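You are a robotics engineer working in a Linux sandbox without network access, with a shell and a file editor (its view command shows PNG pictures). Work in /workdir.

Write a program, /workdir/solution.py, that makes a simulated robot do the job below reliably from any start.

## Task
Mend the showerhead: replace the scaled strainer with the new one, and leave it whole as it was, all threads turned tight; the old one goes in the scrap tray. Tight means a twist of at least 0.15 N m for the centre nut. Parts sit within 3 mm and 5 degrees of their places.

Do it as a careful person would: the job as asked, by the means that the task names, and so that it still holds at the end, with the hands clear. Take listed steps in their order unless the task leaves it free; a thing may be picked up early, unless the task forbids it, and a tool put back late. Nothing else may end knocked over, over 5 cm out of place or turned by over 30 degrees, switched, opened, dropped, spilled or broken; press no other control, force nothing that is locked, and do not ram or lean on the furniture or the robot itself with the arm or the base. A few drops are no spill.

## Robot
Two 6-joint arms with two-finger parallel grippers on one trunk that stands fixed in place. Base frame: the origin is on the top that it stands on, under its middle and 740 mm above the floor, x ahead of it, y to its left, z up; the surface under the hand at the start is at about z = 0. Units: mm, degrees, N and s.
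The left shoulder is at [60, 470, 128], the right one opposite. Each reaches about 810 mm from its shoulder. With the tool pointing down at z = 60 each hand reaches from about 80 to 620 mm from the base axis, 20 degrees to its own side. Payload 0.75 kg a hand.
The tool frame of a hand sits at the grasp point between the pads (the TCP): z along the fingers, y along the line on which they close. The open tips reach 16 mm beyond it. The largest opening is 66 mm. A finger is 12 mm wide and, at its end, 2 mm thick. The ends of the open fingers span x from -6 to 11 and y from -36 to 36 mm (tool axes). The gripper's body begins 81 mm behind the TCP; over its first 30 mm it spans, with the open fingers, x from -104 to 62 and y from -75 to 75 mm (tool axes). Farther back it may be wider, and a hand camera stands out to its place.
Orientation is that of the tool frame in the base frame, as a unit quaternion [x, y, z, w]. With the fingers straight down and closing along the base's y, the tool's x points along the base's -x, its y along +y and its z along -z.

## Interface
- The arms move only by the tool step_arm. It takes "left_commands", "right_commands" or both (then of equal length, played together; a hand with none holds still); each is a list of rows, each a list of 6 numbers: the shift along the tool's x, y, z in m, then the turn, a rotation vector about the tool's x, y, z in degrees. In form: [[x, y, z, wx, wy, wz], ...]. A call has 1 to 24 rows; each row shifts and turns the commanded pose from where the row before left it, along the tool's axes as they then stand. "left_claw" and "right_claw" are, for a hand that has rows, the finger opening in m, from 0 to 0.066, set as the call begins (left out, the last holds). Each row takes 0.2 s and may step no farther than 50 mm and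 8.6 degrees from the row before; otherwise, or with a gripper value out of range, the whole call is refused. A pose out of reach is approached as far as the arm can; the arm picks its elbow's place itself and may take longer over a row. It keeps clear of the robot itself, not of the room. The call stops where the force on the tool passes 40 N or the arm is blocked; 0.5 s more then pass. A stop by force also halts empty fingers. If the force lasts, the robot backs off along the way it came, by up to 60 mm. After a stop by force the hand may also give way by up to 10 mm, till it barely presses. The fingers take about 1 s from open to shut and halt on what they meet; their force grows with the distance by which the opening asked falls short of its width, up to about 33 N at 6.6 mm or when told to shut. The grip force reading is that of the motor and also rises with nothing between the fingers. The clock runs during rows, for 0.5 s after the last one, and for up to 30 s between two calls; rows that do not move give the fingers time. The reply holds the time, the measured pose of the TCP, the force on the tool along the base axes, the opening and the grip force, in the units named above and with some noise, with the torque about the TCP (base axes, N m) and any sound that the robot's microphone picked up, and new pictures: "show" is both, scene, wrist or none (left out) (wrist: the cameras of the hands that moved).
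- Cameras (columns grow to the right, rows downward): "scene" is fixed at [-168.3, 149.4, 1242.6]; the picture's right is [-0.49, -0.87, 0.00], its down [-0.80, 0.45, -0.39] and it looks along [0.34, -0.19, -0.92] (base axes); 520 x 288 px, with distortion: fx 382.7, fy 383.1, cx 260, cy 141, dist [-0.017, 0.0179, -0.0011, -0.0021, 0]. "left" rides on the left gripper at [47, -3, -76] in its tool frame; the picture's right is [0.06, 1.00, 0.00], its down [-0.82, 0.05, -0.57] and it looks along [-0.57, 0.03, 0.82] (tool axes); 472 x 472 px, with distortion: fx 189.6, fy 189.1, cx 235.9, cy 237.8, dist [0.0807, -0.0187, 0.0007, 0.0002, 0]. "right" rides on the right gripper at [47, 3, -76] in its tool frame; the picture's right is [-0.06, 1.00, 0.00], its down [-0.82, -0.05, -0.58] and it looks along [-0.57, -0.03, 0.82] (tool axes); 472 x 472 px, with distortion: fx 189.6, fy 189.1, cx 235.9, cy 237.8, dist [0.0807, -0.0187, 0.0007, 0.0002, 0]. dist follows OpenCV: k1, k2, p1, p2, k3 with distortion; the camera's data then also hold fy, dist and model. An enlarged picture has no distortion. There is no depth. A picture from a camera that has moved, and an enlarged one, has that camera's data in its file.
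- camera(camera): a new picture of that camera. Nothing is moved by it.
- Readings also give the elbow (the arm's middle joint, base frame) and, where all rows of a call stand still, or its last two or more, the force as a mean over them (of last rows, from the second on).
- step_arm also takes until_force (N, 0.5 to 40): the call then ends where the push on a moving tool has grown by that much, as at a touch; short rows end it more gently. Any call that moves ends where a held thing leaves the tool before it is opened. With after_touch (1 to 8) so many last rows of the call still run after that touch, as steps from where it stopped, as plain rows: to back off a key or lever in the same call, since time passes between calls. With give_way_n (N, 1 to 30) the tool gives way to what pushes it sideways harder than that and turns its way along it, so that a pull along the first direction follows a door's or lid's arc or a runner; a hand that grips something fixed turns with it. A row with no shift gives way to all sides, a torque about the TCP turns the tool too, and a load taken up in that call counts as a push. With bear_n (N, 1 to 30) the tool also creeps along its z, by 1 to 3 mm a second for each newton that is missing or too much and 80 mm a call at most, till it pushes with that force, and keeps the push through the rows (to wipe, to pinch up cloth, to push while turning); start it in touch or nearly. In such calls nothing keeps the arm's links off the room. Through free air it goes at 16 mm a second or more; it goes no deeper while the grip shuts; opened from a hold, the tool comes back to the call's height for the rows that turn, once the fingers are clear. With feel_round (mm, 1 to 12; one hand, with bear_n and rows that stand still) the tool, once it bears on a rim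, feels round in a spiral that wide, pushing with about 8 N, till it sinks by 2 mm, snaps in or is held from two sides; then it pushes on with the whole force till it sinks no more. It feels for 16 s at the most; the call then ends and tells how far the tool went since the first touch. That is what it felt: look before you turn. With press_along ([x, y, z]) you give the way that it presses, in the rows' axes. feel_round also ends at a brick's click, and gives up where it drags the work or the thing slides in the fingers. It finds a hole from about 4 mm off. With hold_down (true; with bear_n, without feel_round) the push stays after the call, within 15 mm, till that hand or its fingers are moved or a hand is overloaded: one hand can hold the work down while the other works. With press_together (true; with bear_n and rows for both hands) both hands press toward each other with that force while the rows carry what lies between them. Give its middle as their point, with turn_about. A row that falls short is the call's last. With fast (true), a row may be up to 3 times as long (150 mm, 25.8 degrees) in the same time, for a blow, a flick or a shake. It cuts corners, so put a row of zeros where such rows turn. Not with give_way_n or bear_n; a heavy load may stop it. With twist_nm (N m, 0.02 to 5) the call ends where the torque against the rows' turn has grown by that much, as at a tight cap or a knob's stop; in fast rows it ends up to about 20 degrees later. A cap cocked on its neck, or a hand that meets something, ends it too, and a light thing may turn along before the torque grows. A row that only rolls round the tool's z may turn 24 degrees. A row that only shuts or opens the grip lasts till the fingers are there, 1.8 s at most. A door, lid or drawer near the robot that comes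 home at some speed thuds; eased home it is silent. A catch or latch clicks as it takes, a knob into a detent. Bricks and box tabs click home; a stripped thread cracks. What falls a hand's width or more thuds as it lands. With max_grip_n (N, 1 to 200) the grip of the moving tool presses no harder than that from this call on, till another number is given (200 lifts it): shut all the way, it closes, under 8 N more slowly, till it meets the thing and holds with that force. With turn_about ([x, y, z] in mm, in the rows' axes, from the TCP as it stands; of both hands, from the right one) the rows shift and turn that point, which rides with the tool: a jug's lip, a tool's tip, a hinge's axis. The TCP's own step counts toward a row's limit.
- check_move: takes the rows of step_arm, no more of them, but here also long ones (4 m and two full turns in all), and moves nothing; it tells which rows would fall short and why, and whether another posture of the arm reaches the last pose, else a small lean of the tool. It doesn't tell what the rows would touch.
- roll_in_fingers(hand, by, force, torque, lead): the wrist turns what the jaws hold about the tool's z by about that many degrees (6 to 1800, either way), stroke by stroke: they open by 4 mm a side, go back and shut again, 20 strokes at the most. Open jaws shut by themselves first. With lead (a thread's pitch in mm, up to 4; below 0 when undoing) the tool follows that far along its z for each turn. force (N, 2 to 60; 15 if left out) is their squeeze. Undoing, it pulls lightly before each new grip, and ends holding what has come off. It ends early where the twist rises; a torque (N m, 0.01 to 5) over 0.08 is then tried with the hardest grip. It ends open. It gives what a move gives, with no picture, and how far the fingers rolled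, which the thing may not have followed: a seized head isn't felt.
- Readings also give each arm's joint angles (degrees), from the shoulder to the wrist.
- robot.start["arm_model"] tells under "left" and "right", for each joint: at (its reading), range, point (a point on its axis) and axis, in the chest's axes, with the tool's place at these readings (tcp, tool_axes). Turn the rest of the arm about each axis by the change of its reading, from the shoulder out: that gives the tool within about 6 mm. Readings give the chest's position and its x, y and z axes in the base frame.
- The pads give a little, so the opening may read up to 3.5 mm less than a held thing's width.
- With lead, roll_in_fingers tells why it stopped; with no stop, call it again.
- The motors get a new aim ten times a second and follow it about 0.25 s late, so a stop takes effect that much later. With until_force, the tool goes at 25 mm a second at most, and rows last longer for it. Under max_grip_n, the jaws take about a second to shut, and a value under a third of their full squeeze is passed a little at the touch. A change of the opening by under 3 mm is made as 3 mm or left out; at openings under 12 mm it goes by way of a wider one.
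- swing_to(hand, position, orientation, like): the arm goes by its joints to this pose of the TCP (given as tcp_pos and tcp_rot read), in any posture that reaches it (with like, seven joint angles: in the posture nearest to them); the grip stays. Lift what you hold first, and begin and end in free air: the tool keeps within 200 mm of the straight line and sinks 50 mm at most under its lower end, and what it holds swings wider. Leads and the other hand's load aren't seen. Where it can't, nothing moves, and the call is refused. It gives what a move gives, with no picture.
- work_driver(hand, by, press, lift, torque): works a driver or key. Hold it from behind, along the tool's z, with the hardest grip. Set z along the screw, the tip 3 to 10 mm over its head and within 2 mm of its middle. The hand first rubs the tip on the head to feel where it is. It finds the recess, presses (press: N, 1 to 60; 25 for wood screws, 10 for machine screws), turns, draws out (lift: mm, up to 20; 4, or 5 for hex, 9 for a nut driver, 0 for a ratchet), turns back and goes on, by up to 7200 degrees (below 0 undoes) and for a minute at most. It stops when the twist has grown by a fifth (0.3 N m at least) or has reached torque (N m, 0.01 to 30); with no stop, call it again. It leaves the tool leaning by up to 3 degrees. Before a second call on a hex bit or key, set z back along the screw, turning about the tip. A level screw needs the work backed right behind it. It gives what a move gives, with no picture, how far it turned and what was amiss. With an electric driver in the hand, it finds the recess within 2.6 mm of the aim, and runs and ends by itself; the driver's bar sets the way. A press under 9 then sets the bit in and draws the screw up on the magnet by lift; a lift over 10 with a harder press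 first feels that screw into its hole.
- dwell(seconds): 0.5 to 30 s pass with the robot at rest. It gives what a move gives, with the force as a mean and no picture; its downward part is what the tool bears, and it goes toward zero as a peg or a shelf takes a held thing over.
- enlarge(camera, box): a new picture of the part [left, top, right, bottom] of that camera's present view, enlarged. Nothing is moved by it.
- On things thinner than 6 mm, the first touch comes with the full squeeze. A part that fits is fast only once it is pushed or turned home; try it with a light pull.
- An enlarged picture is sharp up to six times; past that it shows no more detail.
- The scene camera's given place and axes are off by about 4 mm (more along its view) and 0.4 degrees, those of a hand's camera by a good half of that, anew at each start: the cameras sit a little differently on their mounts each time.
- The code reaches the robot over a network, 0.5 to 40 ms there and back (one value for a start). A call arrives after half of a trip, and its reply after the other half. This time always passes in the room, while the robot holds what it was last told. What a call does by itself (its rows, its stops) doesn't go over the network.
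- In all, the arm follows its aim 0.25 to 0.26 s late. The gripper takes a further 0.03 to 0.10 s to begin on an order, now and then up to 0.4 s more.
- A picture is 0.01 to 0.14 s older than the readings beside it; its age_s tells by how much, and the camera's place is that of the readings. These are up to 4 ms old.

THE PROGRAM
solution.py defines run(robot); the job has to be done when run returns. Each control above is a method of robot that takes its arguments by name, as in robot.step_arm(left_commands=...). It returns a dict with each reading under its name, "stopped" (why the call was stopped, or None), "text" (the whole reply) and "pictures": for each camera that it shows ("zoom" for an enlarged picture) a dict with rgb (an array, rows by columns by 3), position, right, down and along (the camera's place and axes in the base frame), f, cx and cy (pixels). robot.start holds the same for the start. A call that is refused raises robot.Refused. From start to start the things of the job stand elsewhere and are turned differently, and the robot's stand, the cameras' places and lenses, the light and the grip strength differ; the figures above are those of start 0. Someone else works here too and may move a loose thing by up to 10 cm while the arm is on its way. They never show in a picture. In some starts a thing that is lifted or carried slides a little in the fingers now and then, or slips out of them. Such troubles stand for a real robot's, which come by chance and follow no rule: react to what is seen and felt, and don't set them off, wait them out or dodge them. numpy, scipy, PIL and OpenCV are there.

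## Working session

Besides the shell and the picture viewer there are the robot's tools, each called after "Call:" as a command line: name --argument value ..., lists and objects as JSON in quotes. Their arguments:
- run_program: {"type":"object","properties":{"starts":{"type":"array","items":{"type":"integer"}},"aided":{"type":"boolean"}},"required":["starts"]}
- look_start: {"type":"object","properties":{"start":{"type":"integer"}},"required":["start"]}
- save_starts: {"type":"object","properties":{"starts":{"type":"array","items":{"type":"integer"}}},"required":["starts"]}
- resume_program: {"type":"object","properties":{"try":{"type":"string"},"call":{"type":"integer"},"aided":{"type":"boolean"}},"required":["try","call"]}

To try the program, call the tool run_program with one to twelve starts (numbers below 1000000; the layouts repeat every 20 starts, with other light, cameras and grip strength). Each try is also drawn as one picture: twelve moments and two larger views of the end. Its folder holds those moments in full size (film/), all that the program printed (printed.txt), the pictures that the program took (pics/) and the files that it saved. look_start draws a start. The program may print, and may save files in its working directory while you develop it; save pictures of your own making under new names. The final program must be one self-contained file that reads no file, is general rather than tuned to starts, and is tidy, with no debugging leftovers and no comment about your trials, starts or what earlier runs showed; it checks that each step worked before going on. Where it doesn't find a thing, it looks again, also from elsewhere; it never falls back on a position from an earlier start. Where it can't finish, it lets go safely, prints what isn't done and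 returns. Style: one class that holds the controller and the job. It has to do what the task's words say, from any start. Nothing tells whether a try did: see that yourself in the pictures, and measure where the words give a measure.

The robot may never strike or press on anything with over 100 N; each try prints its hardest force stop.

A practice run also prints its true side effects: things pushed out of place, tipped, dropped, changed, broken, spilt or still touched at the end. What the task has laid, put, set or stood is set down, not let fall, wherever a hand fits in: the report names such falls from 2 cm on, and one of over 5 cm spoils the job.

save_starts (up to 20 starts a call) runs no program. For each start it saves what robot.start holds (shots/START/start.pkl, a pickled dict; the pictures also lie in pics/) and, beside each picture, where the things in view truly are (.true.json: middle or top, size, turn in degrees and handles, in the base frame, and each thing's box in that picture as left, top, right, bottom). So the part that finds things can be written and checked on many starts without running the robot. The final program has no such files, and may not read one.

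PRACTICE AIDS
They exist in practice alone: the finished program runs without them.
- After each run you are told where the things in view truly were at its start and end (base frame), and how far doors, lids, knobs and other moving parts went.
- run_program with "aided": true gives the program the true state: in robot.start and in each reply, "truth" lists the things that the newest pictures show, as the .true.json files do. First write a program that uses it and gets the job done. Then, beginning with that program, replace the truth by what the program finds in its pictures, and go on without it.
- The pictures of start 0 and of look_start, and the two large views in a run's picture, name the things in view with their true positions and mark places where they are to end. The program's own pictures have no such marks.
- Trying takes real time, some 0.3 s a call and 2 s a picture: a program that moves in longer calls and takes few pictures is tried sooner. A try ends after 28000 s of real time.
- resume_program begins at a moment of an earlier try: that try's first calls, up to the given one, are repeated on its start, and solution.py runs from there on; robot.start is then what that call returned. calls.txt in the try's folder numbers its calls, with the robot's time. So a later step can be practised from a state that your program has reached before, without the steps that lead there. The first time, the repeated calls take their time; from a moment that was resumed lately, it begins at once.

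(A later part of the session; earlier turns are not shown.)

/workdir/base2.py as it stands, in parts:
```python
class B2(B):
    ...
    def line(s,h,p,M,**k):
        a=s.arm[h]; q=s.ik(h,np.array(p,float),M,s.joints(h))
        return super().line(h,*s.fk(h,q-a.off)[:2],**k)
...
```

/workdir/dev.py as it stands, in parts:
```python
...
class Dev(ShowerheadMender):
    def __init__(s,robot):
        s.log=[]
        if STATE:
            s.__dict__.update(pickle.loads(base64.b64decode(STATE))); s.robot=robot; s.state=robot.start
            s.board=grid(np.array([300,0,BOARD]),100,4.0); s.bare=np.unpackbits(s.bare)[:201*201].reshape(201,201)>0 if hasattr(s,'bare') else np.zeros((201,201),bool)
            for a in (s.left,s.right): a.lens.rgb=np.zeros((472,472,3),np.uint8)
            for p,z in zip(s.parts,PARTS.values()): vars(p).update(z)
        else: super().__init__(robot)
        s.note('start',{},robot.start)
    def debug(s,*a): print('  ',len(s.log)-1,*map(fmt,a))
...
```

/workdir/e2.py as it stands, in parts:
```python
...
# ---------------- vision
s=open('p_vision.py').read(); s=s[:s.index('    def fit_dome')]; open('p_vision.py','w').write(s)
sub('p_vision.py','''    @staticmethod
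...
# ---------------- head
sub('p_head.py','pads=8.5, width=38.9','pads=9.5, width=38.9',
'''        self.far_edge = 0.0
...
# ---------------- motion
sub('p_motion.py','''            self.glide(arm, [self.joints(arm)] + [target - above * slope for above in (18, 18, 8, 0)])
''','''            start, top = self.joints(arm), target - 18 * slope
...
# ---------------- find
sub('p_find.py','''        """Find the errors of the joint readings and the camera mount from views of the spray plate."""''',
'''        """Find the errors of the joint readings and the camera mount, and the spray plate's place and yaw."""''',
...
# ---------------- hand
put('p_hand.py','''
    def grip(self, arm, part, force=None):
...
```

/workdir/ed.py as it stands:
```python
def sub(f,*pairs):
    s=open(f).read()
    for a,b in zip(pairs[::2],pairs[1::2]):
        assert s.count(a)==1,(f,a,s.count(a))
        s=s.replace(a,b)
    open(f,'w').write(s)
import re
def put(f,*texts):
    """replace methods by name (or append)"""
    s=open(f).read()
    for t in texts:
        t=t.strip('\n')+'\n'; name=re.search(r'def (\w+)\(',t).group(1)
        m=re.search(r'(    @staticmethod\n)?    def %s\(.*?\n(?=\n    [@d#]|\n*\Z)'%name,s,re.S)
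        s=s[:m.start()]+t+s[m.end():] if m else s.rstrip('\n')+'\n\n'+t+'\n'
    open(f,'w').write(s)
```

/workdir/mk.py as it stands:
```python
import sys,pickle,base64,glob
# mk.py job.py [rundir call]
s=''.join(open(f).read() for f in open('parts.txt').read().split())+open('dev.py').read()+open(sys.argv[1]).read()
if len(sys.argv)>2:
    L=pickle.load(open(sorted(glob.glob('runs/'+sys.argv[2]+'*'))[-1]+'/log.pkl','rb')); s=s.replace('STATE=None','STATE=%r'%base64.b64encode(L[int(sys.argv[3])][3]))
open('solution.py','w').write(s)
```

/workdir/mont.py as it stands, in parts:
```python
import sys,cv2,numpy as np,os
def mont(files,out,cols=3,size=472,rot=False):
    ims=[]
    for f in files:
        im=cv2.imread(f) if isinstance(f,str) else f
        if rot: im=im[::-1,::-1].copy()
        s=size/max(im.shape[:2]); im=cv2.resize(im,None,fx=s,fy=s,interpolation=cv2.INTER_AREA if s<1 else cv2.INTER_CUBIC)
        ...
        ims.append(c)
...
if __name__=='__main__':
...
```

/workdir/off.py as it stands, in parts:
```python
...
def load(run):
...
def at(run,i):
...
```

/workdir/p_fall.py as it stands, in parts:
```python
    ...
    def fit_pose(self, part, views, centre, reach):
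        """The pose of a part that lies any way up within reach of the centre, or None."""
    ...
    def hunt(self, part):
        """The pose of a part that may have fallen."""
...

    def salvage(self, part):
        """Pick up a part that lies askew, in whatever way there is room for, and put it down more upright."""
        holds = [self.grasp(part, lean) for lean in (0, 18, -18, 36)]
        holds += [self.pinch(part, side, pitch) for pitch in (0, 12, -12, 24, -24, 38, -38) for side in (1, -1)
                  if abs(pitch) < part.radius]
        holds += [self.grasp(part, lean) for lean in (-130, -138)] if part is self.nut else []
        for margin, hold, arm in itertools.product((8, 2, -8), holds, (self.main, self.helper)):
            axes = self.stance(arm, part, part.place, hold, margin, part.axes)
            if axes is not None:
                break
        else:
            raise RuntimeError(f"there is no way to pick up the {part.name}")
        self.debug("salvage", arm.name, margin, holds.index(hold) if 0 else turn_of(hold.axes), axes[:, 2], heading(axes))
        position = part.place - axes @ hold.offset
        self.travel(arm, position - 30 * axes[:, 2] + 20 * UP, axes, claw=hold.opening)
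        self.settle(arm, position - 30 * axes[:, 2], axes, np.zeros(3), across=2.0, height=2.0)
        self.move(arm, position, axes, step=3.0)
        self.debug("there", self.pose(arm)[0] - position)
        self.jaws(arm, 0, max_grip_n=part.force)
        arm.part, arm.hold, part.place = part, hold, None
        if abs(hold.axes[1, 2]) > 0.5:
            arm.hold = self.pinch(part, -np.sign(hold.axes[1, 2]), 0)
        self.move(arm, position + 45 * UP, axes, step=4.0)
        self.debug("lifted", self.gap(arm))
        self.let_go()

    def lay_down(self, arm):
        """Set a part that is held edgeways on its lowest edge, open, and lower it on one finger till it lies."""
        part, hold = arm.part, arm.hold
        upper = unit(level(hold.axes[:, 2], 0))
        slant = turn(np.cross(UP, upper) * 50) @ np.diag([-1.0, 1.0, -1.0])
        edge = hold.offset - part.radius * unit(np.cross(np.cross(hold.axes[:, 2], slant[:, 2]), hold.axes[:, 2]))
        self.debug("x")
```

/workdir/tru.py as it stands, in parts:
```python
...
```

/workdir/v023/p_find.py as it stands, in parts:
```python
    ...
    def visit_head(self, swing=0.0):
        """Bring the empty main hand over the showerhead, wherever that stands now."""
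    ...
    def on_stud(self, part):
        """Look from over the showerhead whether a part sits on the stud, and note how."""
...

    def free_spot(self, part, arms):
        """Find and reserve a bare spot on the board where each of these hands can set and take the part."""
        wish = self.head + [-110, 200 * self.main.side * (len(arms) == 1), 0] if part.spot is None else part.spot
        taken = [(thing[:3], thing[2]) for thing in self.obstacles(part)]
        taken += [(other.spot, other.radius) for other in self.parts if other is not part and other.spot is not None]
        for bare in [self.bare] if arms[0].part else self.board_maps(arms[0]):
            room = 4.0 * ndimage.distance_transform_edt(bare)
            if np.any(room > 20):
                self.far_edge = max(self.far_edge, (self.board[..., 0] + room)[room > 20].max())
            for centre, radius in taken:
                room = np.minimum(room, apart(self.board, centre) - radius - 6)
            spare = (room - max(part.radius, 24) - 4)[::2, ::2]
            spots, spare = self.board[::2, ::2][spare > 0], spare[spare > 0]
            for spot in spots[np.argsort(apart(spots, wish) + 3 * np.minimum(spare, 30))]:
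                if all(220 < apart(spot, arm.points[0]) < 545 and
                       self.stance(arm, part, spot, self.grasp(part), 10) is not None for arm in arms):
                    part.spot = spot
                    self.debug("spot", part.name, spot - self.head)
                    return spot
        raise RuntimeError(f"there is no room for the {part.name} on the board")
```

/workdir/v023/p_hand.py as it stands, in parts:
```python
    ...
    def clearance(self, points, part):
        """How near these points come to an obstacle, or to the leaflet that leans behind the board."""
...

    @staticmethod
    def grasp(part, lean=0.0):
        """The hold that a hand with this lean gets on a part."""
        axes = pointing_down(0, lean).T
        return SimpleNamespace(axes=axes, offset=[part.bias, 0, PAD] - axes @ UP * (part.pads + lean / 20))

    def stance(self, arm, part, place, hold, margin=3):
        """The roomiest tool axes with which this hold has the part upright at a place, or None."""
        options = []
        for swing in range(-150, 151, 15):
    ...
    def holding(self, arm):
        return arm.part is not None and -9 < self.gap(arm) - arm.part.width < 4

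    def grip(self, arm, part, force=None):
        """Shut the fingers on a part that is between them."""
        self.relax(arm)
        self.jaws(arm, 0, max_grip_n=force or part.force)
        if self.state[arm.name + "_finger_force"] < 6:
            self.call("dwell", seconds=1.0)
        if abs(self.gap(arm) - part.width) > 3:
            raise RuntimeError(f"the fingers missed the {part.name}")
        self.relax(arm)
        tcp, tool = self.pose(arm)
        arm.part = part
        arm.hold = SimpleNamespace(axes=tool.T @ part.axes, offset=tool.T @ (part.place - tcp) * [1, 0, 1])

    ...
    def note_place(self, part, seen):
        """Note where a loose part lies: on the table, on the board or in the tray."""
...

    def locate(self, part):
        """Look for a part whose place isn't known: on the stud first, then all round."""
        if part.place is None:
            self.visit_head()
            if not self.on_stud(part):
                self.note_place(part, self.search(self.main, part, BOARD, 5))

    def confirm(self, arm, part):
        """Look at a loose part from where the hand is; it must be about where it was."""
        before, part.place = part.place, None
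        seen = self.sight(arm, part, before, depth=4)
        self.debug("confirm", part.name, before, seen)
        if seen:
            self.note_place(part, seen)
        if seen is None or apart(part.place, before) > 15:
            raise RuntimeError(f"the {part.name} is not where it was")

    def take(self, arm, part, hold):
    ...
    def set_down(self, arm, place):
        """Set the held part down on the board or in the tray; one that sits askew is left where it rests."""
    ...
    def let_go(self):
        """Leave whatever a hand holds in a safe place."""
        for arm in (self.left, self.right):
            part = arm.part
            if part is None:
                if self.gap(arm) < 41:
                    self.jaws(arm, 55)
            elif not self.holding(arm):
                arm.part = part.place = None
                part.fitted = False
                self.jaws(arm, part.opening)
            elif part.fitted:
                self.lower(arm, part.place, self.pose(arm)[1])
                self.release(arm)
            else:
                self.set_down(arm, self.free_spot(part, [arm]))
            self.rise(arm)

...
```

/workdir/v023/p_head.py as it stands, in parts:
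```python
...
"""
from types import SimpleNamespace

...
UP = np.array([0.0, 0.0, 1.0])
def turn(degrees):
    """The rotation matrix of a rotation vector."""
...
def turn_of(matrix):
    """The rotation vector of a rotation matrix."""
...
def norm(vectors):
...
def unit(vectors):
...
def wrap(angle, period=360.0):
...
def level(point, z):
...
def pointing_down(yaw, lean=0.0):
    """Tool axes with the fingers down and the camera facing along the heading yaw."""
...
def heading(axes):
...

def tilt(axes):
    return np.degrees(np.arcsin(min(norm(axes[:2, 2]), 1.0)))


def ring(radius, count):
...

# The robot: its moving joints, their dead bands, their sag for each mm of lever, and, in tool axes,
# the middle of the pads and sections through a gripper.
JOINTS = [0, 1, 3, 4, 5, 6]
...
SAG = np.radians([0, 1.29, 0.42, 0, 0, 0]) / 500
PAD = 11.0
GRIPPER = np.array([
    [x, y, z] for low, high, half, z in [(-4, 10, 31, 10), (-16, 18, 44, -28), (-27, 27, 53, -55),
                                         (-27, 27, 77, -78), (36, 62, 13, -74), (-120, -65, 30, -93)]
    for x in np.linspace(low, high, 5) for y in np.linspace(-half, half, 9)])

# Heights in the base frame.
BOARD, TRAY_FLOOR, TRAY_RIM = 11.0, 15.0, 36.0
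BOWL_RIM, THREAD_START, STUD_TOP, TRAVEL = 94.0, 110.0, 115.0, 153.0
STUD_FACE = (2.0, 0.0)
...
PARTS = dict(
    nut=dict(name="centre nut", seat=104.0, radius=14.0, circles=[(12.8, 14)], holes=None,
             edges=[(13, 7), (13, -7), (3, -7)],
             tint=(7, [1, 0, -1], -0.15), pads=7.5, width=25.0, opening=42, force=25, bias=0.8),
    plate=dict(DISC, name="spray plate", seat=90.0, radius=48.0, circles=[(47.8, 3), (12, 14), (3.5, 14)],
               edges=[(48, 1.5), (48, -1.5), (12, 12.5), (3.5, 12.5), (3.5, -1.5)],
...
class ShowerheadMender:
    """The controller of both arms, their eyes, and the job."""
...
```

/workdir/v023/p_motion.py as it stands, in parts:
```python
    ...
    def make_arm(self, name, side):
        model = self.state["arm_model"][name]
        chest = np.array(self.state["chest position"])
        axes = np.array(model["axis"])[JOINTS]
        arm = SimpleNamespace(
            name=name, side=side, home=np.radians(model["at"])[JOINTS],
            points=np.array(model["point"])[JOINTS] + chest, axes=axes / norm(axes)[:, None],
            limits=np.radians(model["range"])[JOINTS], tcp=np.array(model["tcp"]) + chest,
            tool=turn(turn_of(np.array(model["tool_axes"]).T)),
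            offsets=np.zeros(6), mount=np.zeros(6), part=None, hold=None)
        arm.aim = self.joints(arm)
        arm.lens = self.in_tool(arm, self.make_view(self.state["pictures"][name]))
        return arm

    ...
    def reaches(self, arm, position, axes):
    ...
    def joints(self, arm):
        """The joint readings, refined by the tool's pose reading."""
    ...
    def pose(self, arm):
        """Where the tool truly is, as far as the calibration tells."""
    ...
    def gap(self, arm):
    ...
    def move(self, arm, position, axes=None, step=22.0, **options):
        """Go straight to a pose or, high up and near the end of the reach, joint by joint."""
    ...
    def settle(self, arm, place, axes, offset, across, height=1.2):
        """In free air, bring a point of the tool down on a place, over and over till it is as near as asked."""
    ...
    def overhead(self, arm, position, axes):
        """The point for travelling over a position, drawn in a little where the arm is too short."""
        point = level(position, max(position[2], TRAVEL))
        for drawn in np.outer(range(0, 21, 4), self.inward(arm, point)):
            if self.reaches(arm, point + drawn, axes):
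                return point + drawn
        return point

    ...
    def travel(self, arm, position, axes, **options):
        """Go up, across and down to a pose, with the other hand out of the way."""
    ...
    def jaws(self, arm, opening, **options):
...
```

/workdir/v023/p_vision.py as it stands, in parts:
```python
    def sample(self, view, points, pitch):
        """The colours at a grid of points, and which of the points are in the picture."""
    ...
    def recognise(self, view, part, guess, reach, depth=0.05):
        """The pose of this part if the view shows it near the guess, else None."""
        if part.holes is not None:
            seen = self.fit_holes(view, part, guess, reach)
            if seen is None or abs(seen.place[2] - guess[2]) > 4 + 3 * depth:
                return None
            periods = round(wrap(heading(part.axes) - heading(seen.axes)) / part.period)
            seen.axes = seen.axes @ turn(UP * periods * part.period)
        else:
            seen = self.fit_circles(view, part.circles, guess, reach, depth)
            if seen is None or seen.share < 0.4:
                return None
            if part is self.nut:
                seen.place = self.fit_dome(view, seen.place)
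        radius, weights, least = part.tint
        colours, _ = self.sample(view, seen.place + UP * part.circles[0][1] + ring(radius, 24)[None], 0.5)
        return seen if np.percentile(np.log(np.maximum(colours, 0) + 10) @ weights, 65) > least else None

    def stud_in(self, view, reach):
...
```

```bash
cd /workdir && python3 - <<'E'
from ed import *
put('p_fall.py','''
    @staticmethod
    def pinch(part, side, pitch):
        """The hold on a part's two faces at its edge, with the fingers pitched against them by so much."""
        half, swing = part.edges[0][1], turn([pitch * side, 0, 0])
        axes = swing @ turn([90 * side, 0, 0])
        return SimpleNamespace(axes=axes, offset=TIPS + swing @ UP * (part.radius - 15) - axes @ UP * half,
                               width=2 * half, opening=2 * half + 18)
''','''
    def salvage(self, part):
        """Pick up a part that lies askew, in whatever way there is room for, and put it down more upright."""
        holds = [self.grasp(part, lean) for lean in (0, 18, -18, 36)]
        holds += [self.pinch(part, side, pitch) for pitch in (0, 12, -12, 24, -24, 38, -38) for side in (1, -1)
                  if abs(pitch) < part.radius]
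        holds += [self.grasp(part, lean) for lean in (-130, -138) if part is self.nut]
        for margin, hold, arm in itertools.product((8, 2, -8), holds, (self.main, self.helper)):
            axes = self.stance(arm, part, part.place, hold, margin, part.axes)
            if axes is not None:
                break
        else:
            part.place = None
            raise RuntimeError(f"there is no way to pick up the {part.name}")
        self.debug("salvage", arm.name, margin, turn_of(hold.axes), axes[:, 2], heading(axes))
        position, part.place = part.place - axes @ hold.offset, None
        self.travel(arm, position - 30 * axes[:, 2] + 20 * UP, axes, claw=hold.opening)
        self.settle(arm, position - 30 * axes[:, 2], axes, np.zeros(3), across=2.0, height=2.0)
        self.move(arm, position, axes, step=3.0)
        self.debug("there", self.pose(arm)[0] - position)
        self.jaws(arm, 0, max_grip_n=part.force)
        side = -round(hold.axes[1, 2])
        arm.part, arm.hold = part, self.pinch(part, side, 0) if side else hold
        self.move(arm, position + 45 * UP - 15 * axes[:, 2], axes, step=4.0)
        self.debug("lifted", self.gap(arm))
        self.travel(arm, self.overhead(arm, level(position, HOIST), axes), axes)
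        self.let_go()
''','''
    def lay_down(self, arm):
        """Set a part that is held edgeways on its lowest edge, open, and lower it on one finger till it lies."""
        part, hold = arm.part, arm.hold
        slant = pointing_down(0) @ turn(50 * unit(np.cross(UP, hold.axes[:, 2])))
        tips = (13 - part.radius) * unit(level(slant[:, 2], 0)) + (5 + 0.4 * hold.opening) * UP
        last = SimpleNamespace(axes=slant.T, offset=TIPS - slant.T @ tips, opening=hold.opening)
        spot = self.free_spot(part, [arm], last)
        axes = self.stance(arm, part, spot, last)
        ahead, normal = unit(level(axes[:, 2], 0)), axes @ hold.axes[:, 2]
        contact = spot + part.radius * (ahead - unit(normal * normal[2] - UP)) - axes @ hold.offset
        self.travel(arm, self.overhead(arm, level(contact, HOIST), axes), axes)
        self.move(arm, contact + 20 * UP, axes, step=12.0)
        self.settle(arm, contact + UP, axes, np.zeros(3), across=3.0, height=1.5)
        self.debug("contact", self.pose(arm)[0] - contact, self.gap(arm))
        arm.part = None
        self.jaws(arm, hold.opening)
        self.move(arm, spot - axes @ last.offset, axes, step=3.0)
        self.move(arm, spot - axes @ last.offset - 20 * ahead, axes, step=2.0)
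        self.debug("laid", self.pose(arm)[0] - (spot - axes @ last.offset - 20 * ahead))
''')
sub('p_head.py','''GRIPPER = np.array([
    [x, y, z] for low, high, half, z in [(-4, 10, 31, 10), (-16, 18, 44, -28), (-27, 27, 53, -55),
                                         (-27, 27, 77, -78), (36, 62, 13, -74), (-120, -65, 30, -93)]
    for x in np.linspace(low, high, 5) for y in np.linspace(-half, half, 9)])
''','','PAD = 11.0','PAD, TIPS = 11.0, np.array([3.0, 0.0, 16.0])','the middle of the pads and sections through a gripper.','the middle of the pads and of the fingertips.',
'''# The robot: its''','''def gripper(opening):
    """Points on sections through a gripper with this opening, in tool axes."""
    side = opening / 2
    sections = [(-2, 9, side + 2.5, 14), (-16, 18, side + 16, -28), (-27, 27, side + 25, -55),
                (-27, 27, 77, -78), (36, 62, 13, -74), (-120, -65, 30, -93)]
    return np.array([[x, y, z] for low, high, half, z in sections
                     for x in np.linspace(low, high, 5) for y in np.linspace(-half, half, 9)])


# The robot: its''',
'STUD_TOP, TRAVEL = 94.0, 110.0, 115.0, 153.0','STUD_TOP, TRAVEL, HOIST = 94.0, 110.0, 115.0, 153.0, 230.0',
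'from types import','import itertools\nfrom types import',
'''def tilt(axes):
    return np.degrees(np.arcsin(min(norm(axes[:2, 2]), 1.0)))''','''def tilt(axes):
    """The angle between the z axis and the plumb line."""
    return np.degrees(np.arcsin(min(norm(axes[:2, 2]), 1.0)))''')
sub('p_motion.py','''        arm.aim = self.joints(arm)
        arm.lens''','''        # The wrist stays bent: stretched out, its other two joints fall into one line.
        arm.limits[4, 0] = np.radians(14)
        arm.aim = self.joints(arm)
        arm.lens''','np.outer(range(0, 21, 4),','np.outer(np.arange(0, 21 + point[2] - TRAVEL, 4),')
put('p_hand.py','''
    @staticmethod
    def grasp(part, lean=0.0):
        """The hold across a part, or its hub, that a hand with this lean gets."""
        axes = pointing_down(0, lean).T
        pads = part.pads + abs(lean) / 20 if abs(lean) < 90 else 5.0
        return SimpleNamespace(axes=axes, offset=[part.bias, 0, PAD] - axes @ UP * pads,
                               width=part.width, opening=part.opening)
''','''
    def stance(self, arm, part, place, hold, margin=3, frame=np.eye(3)):
        """The roomiest tool axes with which this hold has the part at a place, upright in the frame, or None."""
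        options, bearing, shape = [], self.bearing(arm, place), gripper(hold.opening) - hold.offset
        for spin in range(-180, 180, 15):
            axes = frame @ turn(UP * (bearing + spin - heading(hold.axes.T))) @ hold.axes.T
            points, swing = place + shape @ axes.T, abs(wrap(heading(axes) - bearing))
            if swing < 151 and points[:, 2].min() > min(place[2], BOARD):
                options.append((self.clearance(points, part), swing / 20 + tilt(axes) / 3, axes))
        for room, _, axes in sorted(options, key=lambda option: option[1] - min(option[0], 20)):
            position = place - axes @ hold.offset
            if room > margin and all(self.reaches(arm, position + height * UP, axes) for height in (0, 45)):
                if self.reaches(arm, self.overhead(arm, position, axes), axes):
                    return axes
        return None
''','''
    def locate(self, part):
        """Look for a part whose place isn't known, on the stud first, and stand it upright if it has fallen."""
        if part.place is None:
            self.visit_head()
            self.on_stud(part)
        for _ in range(3):
            if part.place is not None:
                return
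            seen = self.hunt(part)
            part.place, part.axes = seen.place, seen.axes
            if seen.axes[2, 2] > 0 and seen.place[2] + part.radius * norm(seen.axes[:2, 2]) < BOARD + 5:
                self.note_place(part, seen)
                return
            self.salvage(part)
        raise RuntimeError(f"the {part.name} does not stay upright")
''')
sub('p_hand.py','self.gap(arm) - arm.part.width < 4','self.gap(arm) - arm.hold.width < 4',
'''        arm.part = part
        arm.hold = SimpleNamespace(axes=tool.T @ part.axes, offset=tool.T @ (part.place - tcp) * [1, 0, 1])''',
'''        arm.part, arm.hold = part, self.grasp(part)
        arm.hold.axes, arm.hold.offset = tool.T @ part.axes, tool.T @ (part.place - tcp) * [1, 0, 1]''',
'''            else:
                self.set_down(arm, self.free''','''            elif arm.hold.axes[2, 2] > -0.5:
                self.lay_down(arm)
            else:
                self.set_down(arm, self.free''')
sub('p_find.py','def free_spot(self, part, arms):','def free_spot(self, part, arms, hold=None):','spot, self.grasp(part), 10)','spot, hold or self.grasp(part), 10)')
sub('p_vision.py','''        radius, weights, least = part.tint
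        colours, _ = self.sample(view, seen.place + UP * part.circles[0][1] + ring(radius, 24)[None], 0.5)
        return seen if np.percentile(np.log(np.maximum(colours, 0) + 10) @ weights, 65) > least else None
''','''        return seen if self.tinted(view, part, seen.place + UP * part.circles[0][1], np.eye(3)) else None

    def tinted(self, view, part, face, axes):
        """Whether a face with this middle and these axes has the colour of the part."""
        radius, weights, least = part.tint
        colours, _ = self.sample(view, face + ring(radius, 24)[None] @ axes.T, 0.5)
        return np.percentile(np.log(np.maximum(colours, 0) + 10) @ weights, 65) > least
''')
sub('dev.py',"for a in (s.left,s.right): a.lens.rgb=np.zeros((472,472,3),np.uint8)","for a in (s.left,s.right): a.lens.rgb=np.zeros((472,472,3),np.uint8); a.limits[4,0]=np.radians(14)")
E
cat > jloc.py <<'E'
def job(b):
    for p in b.parts[::-1]:
        if not p.fitted and p.place is None:
            for k in range(2):
                try: b.let_go(); b.locate(p); print(len(b.log)-1,p.name,p.place,file=REAL); break
                except RuntimeError as e: print(len(b.log)-1,' '.join(f.name for f in traceback.extract_tb(e.__traceback__)[1:]),e,file=REAL)
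    print('end')
E
cat > st2.py <<'E'
from off import *
import time
rng=np.random.default_rng(1)
ShowerheadMender.debug=lambda s,*a:print('   ',*a)
class Stop(Exception): pass
def tr(*a,**k): raise Stop
for run,i,key,wide,close,t in pickle.load(open('fallset.pkl','rb')):
    if not close: continue
    b,_,_=at(run,i); part=getattr(b,key); c=np.array(t['centre']); b.travel=tr
    for a in (b.left,b.right): a.limits[4,0]=np.radians(14)
    print(run,key,t['tilt'],c-b.head)
    seen=b.fit_pose(part,close,c+rng.uniform(-15,15,3),np.array([35,35,25]))
    if not seen: continue
    part.place,part.axes=seen.place,seen.axes; t0=time.time()
    try: b.salvage(part)
    except Stop: pass
    except RuntimeError as e: print(e)
    print('    %.1fs'%(time.time()-t0))
E
python3 st2.py
```

```text
024_start3 plate 180 [ -27.42 -123.94   18.  ]
    pose spray plate [ 284.35 -147.49    7.32] 3 0.9557006910762604 True [ 280.03 -155.68   23.08] [-0.02  0.01 -1.  ]
    salvage right 8 [52.  0.  0.] [-0.07  0.79 -0.61] 2.6425842323569397
    0.1s
024_start3 spreader 0 [ 36.62 -40.27 101.  ]
    pose water spreader [361.46 -82.65  98.7 ] 3 0.8996116119480209 True [343.5  -71.06  94.99] [-0.    0.02  1.  ]
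    salvage right 8 [90.  0.  0.] [-0.82  0.58 -0.01] -174.08443999398725
    0.2s
024_start5 spreader 180 [ -80.93 -107.83   18.  ]
    pose water spreader [ 244.83 -199.72   19.49] 3 0.9579156484566148 True [ 235.85 -195.22   22.44] [-0.02  0.   -1.  ]
    salvage right 8 [52.  0.  0.] [ 0.72  0.29 -0.63] -69.14504848166007
    0.1s
024_start5 old 90 [119.83 -55.56  30.  ]
    pose scaled strainer [ 421.83 -137.39   31.14] 3 0.5962283092543497 True [ 437.09 -144.37   29.56] [ 0.23 -0.97  0.  ]
    salvage right 8 [90.  0.  0.] [ 0.23  0.05 -0.97] 13.1733473422619
    0.0s
024_start1 spreader 178 [-42.99 120.32  21.  ]
    pose water spreader [271.89 146.65  15.1 ] 2 0.9375240845215405 True [279.09 141.2   26.52] [-0.03  0.01 -1.  ]
    salvage left 8 [52.  0.  0.] [ 0.71  0.3  -0.64] -69.6092352737779
    0.1s
024_start1 old 90 [-31.94  -5.37  82.  ]
    pose scaled strainer [286.6    1.02  79.09] 2 0.445328452275902 True [289.79  14.6   79.06] [-0.93 -0.36  0.03]
024_start10 plate 8 [-15.9   45.52 101.  ]
    pose spray plate [293.1  105.87 108.51] 2 0.8997681517018437 True [302.72 114.77  95.37] [-0.04  0.13  0.99]
    salvage left 8 [90.  0.  0.] [1.   0.08 0.03] -163.07572053269138
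    0.2s
024_start17 plate 57 [39.85 76.71 54.  ]
    pose spray plate [396.41 185.56  68.42] 3 0.7375876375557185 True [399.69 180.12  50.32] [0.43 0.7  0.57]
    salvage left 8 [  0. 180.   0.] [-0.43 -0.7  -0.57] -86.3737294452558
    0.0s
024_start17 old 39 [-80.35 112.99  28.  ]
    pose scaled strainer [296.85 228.74  29.24] 3 0.7526351025953101 True [281.44 220.55  28.85] [-0.64 -0.08  0.77]
    salvage left 2 [  0. 180.   0.] [ 0.64  0.08 -0.77] -25.551707615053857
    0.2s
024_start18 nut 159 [-24.16  36.94 101.  ]
    pose centre nut [233.31  86.82 115.1 ] 2 0.6308433211487411 True [239.9   95.68 101.76] [-0.16  0.31 -0.94]
    salvage left 2 [ 0. 42.  0.] [ 0.19 -0.32 -0.93] -61.10413019041935
    0.7s
```

```bash
cd /workdir && sed -i "s/glob.glob('runs\/'+sys.argv\[2\]+'\*')/glob.glob('runs\/'+sys.argv[2]) or glob.glob('runs\/'+sys.argv[2]+'*')/" mk.py && sed -i 's/product((8, 2, -8)/product((2, -8)/' p_fall.py && python3 mk.py jloc.py 025_start21 236 && python3 - <<'E'
from ed import *
sub('dev.py',"            for p,z in zip(s.parts,PARTS.values()): vars(p).update(z)","            for p,z in zip(s.parts,PARTS.values()): vars(p).update(z)\n            for a in (s.left,s.right):\n                if a.part: vars(a.hold).setdefault('width',a.part.width); vars(a.hold).setdefault('opening',a.part.opening)")
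sub('jloc.py',"def job(b):\n","def job(b):\n    b.let_go()\n")
E
python3 mk.py jloc.py 025_start21 236
```

```text
(no output)
```

Call:
resume_program --try "025_start21" --call 236 --aided true

```text
start 21: the program ran to its end; ended at 403 s after 3 calls; force stops 0; side effects: none; picture: runs/026_start21/film.png
truly, at the start (base frame, mm): new strainer middle [344.0, 207.0, 18.0], turned -54.0 degrees; spray plate middle [315.0, 10.0, 97.0], turned -90.0 degrees; centre nut middle [315.0, 10.0, 112.0], turned -90.0 degrees; scrap tray top [395.0, -190.0, 15.0], turned -90.0 degrees; showerhead middle [315.0, 10.0, 63.0], turned -90.0 degrees; showerhead work board middle [325.0, 10.0, 6.0], turned -90.0 degrees; scrap tray middle [395.0, -190.0, 24.0], turned -90.0 degrees; showerhead leaflet middle [599.0, -3.0, 133.0], turned -89.0 degrees
truly, at the end (base frame, mm): new strainer middle [344.0, 207.0, 18.0], turned -54.0 degrees; water spreader middle [315.0, 10.0, 84.0], turned -90.0 degrees; spray plate middle [266.0, 131.0, 18.0], turned 121.0 degrees; centre nut middle [308.0, 253.0, 20.0], turned 69.0 degrees; scrap tray top [395.0, -190.0, 15.0], turned -90.0 degrees; showerhead middle [315.0, 10.0, 63.0], turned -90.0 degrees; showerhead work board middle [325.0, 10.0, 6.0], turned -90.0 degrees; showerhead leaflet middle [599.0, -3.0, 133.0], turned -89.0 degrees; scrap tray middle [395.0, -190.0, 24.0], turned -90.0 degrees
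1 locate visit_head travel move glide follow drive call call the robot refused: row 1 steps farther than a row can; nothing moved
1 locate visit_head travel move glide follow drive call call the robot refused: row 1 steps farther than a row can; nothing moved
end
```

```bash
cd /workdir && python3 - <<'E'
from ed import *
sub('dev.py',"                if a.part: vars","                if a.part and s.state['stopped']: a.aim=s.joints(a)\n                if a.part: vars")
E
python3 mk.py jloc.py 025_start21 236
```

```text
(no output)
```

Call:
resume_program --try "025_start21" --call 236 --aided true

```text
start 21: the program ran to its end; ended at 587 s after 82 calls; force stops 0; side effects: none; picture: runs/027_start21/film.png
truly, at the start (base frame, mm): new strainer middle [344.0, 207.0, 18.0], turned -54.0 degrees; spray plate middle [315.0, 10.0, 97.0], turned -90.0 degrees; centre nut middle [315.0, 10.0, 112.0], turned -90.0 degrees; scrap tray top [395.0, -190.0, 15.0], turned -90.0 degrees; showerhead middle [315.0, 10.0, 63.0], turned -90.0 degrees; showerhead work board middle [325.0, 10.0, 6.0], turned -90.0 degrees; scrap tray middle [395.0, -190.0, 24.0], turned -90.0 degrees; showerhead leaflet middle [599.0, -3.0, 133.0], turned -89.0 degrees
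truly, at the end (base frame, mm): new strainer middle [344.0, 207.0, 18.0], turned -54.0 degrees; water spreader middle [315.0, 10.0, 84.0], turned -90.0 degrees; spray plate middle [233.0, 228.0, 18.0], turned 157.0 degrees; centre nut middle [308.0, 253.0, 20.0], turned 69.0 degrees; scrap tray top [395.0, -190.0, 15.0], turned -90.0 degrees; showerhead middle [315.0, 10.0, 63.0], turned -90.0 degrees; showerhead work board middle [325.0, 10.0, 6.0], turned -90.0 degrees; scrap tray middle [395.0, -190.0, 24.0], turned -90.0 degrees; showerhead leaflet middle [599.0, -3.0, 133.0], turned -89.0 degrees
82 spray plate [233.37 229.42  11.  ]
end
```

```bash
cd /workdir && cat runs/027_start21/out.txt; python3 tru.py 027_start21 plate; ls runs/027_start21/film
```

```text
   3 brass 0.95
   3 head <[317.86  13.06 115.  ]  0.87>
   4 on_stud spray plate [317.86  13.06   0.  ] None
   21 stray [264. 132.  11.] 11.66
   33 pose spray plate [264. 132.  31.] 5 0.95 True [267.86 132.95  23.55] [ 0.01 -0.01 -1.  ]
   33 salvage left 2 [52.  0.  0.] [ 0.67  0.42 -0.61] -56.13
   37 settle 0 [-0.42 -0.73  4.78] [-0.34 -0.31 -0.07]
   38 settle 1 [-0.39 -1.61  2.94] [-0.1  -0.16  0.07]
   39 settle 2 [0.57 0.79 2.67] [-0.36 -0.17 -0.23]
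   40 settle 3 [-0.07 -0.46 -1.43] [-0.06 -0.19  0.03]
   41 there [-0.8  -0.25 -0.26]
   43 lifted 1.90
   45 spot spray plate [-81.86 218.94  11.  ]
   49 settle 0 [0.23 1.47 1.05] [-0.26  0.04  0.22]
   49 contact [-0.23 -1.47 -0.05] 1.90
   52 laid [-0.01  1.26 -0.29]
   70 stray [244. 212.  11.] 7.62
   82 pose spray plate [244. 212.  31.] 5 0.94 True [233.39 229.42  12.45] [ 0.02 -0.    1.  ]
end
0 401.0 spray plate [266.0, 131.0, 18.0] 121.0 180 [11.0, 25.0]
42 501.5 spray plate [267.0, 131.0, 19.0] 122.0 175 [7.0, 31.0]
43 505.2 spray plate [248.0, 121.0, 49.0] 123.0 142 [15.0, 83.0]
44 507.4 spray plate [247.0, 121.0, 114.0] 123.0 142 [80.0, 148.0]
45 509.1 spray plate [258.0, 125.0, 191.0] 123.0 142 [157.0, 225.0]
46 514.9 spray plate [227.0, 200.0, 190.0] 150.0 58 [146.0, 233.0]
47 516.7 spray plate [228.0, 214.0, 201.0] 156.0 40 [165.0, 236.0]
48 520.0 spray plate [228.0, 215.0, 66.0] 156.0 40 [30.0, 102.0]
49 522.2 spray plate [227.0, 213.0, 47.0] 156.0 40 [11.0, 83.0]
50 524.2 spray plate [229.0, 216.0, 43.0] 155.0 35 [11.0, 76.0]
51 528.4 spray plate [233.0, 227.0, 22.0] 156.0 5 [11.0, 34.0]
52 531.5 spray plate [233.0, 228.0, 18.0] 157.0 0 [11.0, 25.0]
00_399s.png
01_421s.png
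02_421s.png
03_443s.png
04_484s.png
05_484s.png
06_515s.png
07_515s.png
08_544s.png
09_574s.png
10_574s.png
11_587s.png
```

View /workdir/runs/027_start21/film.png

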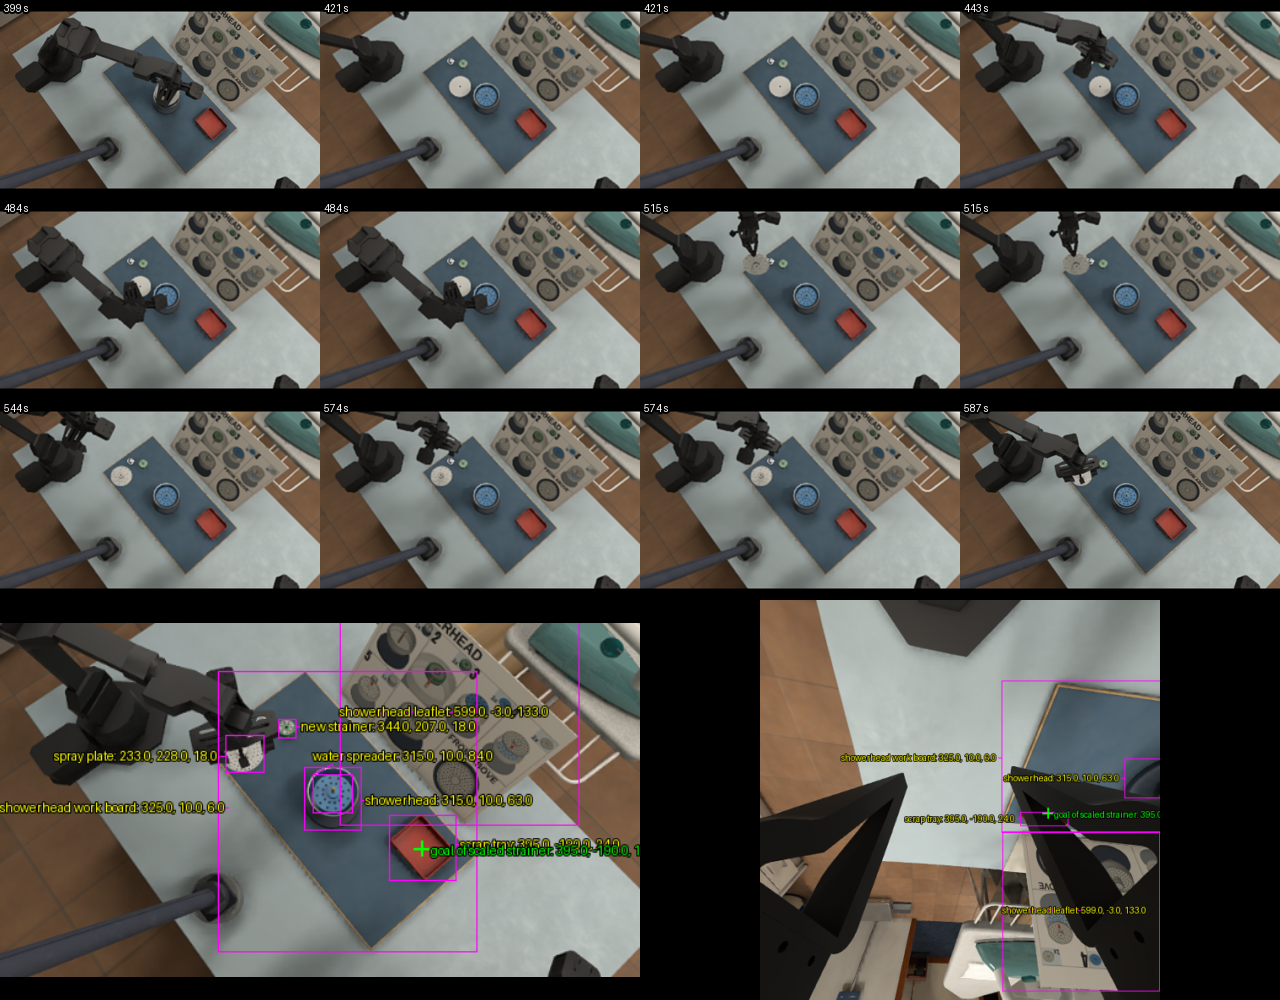

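```bash
cd /workdir; python3 - <<'E'
from off import *
for run in ('025_start27','025_start26'):
    L=load(run); last=None
    for i,(n,k,r,_) in enumerate(L):
        for t in r.get('truth') or []:
            if t['name']=='showerhead' and 'centre' in t:
                c=np.r_[t['centre'][:2],t['yaw'],t['tilt']]
                if last is None or np.abs(c-last).max()>=1.5:
                    h='left' if 'left_commands' in k else 'right'
                    print(run,i,c,n,np.sum(k.get(h+'_commands',[[0]*6]),0)*[1e3,1e3,1e3,1,1,1],r.get(h+'_force'),r.get(h+'_finger_force')); last=c
E
grep "unscrewed\|pull" runs/025_start27/out.txt; python3 tru.py 025_start28 plate,spreader 380 700 0.6 | tail -32
```

```text
025_start27 0 [365.  10. -90.   0.] start [0. 0. 0. 0. 0. 0.] [0.7, 0.6, -0.2] 0.0
025_start27 103 [366.  12. -88.   0.] step_arm [   0.      0.     -2.     -0.39    0.07 -250.02] [3.1, -1.5, 2.3] 12.1
025_start27 114 [367.  15. -84.   0.] step_arm [   0.      0.     -2.     -0.39    0.07 -250.02] [-8.7, 17.5, -8.8] 12.7
025_start27 125 [368.  17. -81.   0.] step_arm [   0.      0.     -2.     -0.39    0.07 -250.02] [-3.6, 9.5, -0.5] 13.2
025_start27 161 [369.  19. -79.   0.] step_arm [   0.      0.     -2.     -0.39    0.07 -250.02] [7.9, -11.3, 6.3] 11.7
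025_start26 0 [265. -40. -90.   0.] start [0. 0. 0. 0. 0. 0.] [-1.2, 0.1, 0.5] 0.1
025_start26 180 [268. -44. -95.   0.] step_arm [   0.      0.1    -2.     -0.42    0.1  -249.99] [1.4, -0.1, 4.1] 13.6
   90 unscrewed 104.00 [ -0.41  -0.86 104.62] 24.60
   103 unscrewed 104.75 [  0.56   0.22 105.56] 25.00
   114 unscrewed 105.50 [  0.27   2.68 106.56] 24.60
   125 unscrewed 106.25 [  1.58   1.31 107.18] 24.60
   137 unscrewed 107.00 [ -0.25  -0.41 107.55] 25.00
   148 unscrewed 107.75 [  0.    -0.45 108.22] 25.00
   161 unscrewed 108.50 [  1.23   0.61 109.77] 24.60
   172 unscrewed 109.25 [ -0.22  -0.97 109.56] 24.60
   183 unscrewed 110.00 [ -2.88  -2.53 117.18] 24.30
   183 pull [ -2.88  -2.53 117.18]
392 590.1 water spreader [366.0, 11.0, 124.0] -89.0 3 [115.0, 133.0]
393 592.0 water spreader [366.0, 10.0, 126.0] -89.0 3 [116.0, 135.0]
394 593.9 water spreader [365.0, 11.0, 123.0] -89.0 3 [114.0, 132.0]
395 595.8 water spreader [365.0, 10.0, 124.0] -89.0 3 [115.0, 133.0]
396 597.8 water spreader [365.0, 12.0, 126.0] -89.0 3 [117.0, 135.0]
397 599.7 water spreader [366.0, 11.0, 124.0] -89.0 3 [115.0, 134.0]
398 601.6 water spreader [366.0, 10.0, 127.0] -89.0 3 [117.0, 136.0]
399 602.6 water spreader [366.0, 11.0, 118.0] -89.0 2 [109.0, 127.0]
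401 604.6 water spreader [365.0, 11.0, 104.0] -89.0 2 [95.0, 112.0]
402 606.5 water spreader [365.0, 11.0, 89.0] -89.0 2 [81.0, 98.0]
403 607.5 water spreader [365.0, 11.0, 84.0] -88.0 2 [76.0, 92.0]
404 608.4 water spreader [366.0, 11.0, 83.0] -87.0 0 [77.0, 90.0]
405 609.1 water spreader [366.0, 11.0, 84.0] -87.0 0 [77.0, 90.0]
414 621.5 spray plate [307.0, 158.0, 18.0] -82.0 0 [11.0, 25.0]
431 642.6 spray plate [307.0, 157.0, 29.0] -83.0 0 [22.0, 36.0]
433 645.7 spray plate [307.0, 157.0, 138.0] -83.0 0 [131.0, 146.0]
434 647.5 spray plate [316.0, 84.0, 139.0] -72.0 0 [131.0, 146.0]
436 649.4 spray plate [366.0, 10.0, 134.0] -89.0 0 [126.0, 141.0]
438 651.7 spray plate [366.0, 11.0, 125.0] -90.0 0 [117.0, 132.0]
439 652.7 spray plate [366.0, 11.0, 115.0] -90.0 1 [107.0, 123.0]
441 654.8 spray plate [365.0, 11.0, 100.0] -95.0 0 [93.0, 107.0]
442 655.7 water spreader [365.0, 11.0, 84.0] -87.0 0 [77.0, 90.0]
442 655.7 spray plate [365.0, 11.0, 97.0] -95.0 0 [90.0, 104.0]
444 657.4 water spreader [366.0, 11.0, 84.0] -87.0 0 [77.0, 90.0]
444 657.4 spray plate [365.0, 11.0, 98.0] -95.0 0 [91.0, 105.0]
445 658.5 water spreader [366.0, 11.0, 83.0] -87.0 0 [77.0, 90.0]
445 658.5 spray plate [365.0, 11.0, 97.0] -95.0 0 [90.0, 104.0]
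507 756.9 water spreader [365.0, 11.0, 83.0] -87.0 0 [77.0, 90.0]
535 800.0 spray plate [364.0, 11.0, 97.0] -95.0 0 [90.0, 104.0]
537 804.5 spray plate [365.0, 11.0, 97.0] -95.0 0 [90.0, 104.0]
546 817.2 spray plate [364.0, 11.0, 97.0] -95.0 0 [90.0, 104.0]
577 871.2 water spreader [365.0, 12.0, 83.0] -87.0 0 [77.0, 90.0]
```

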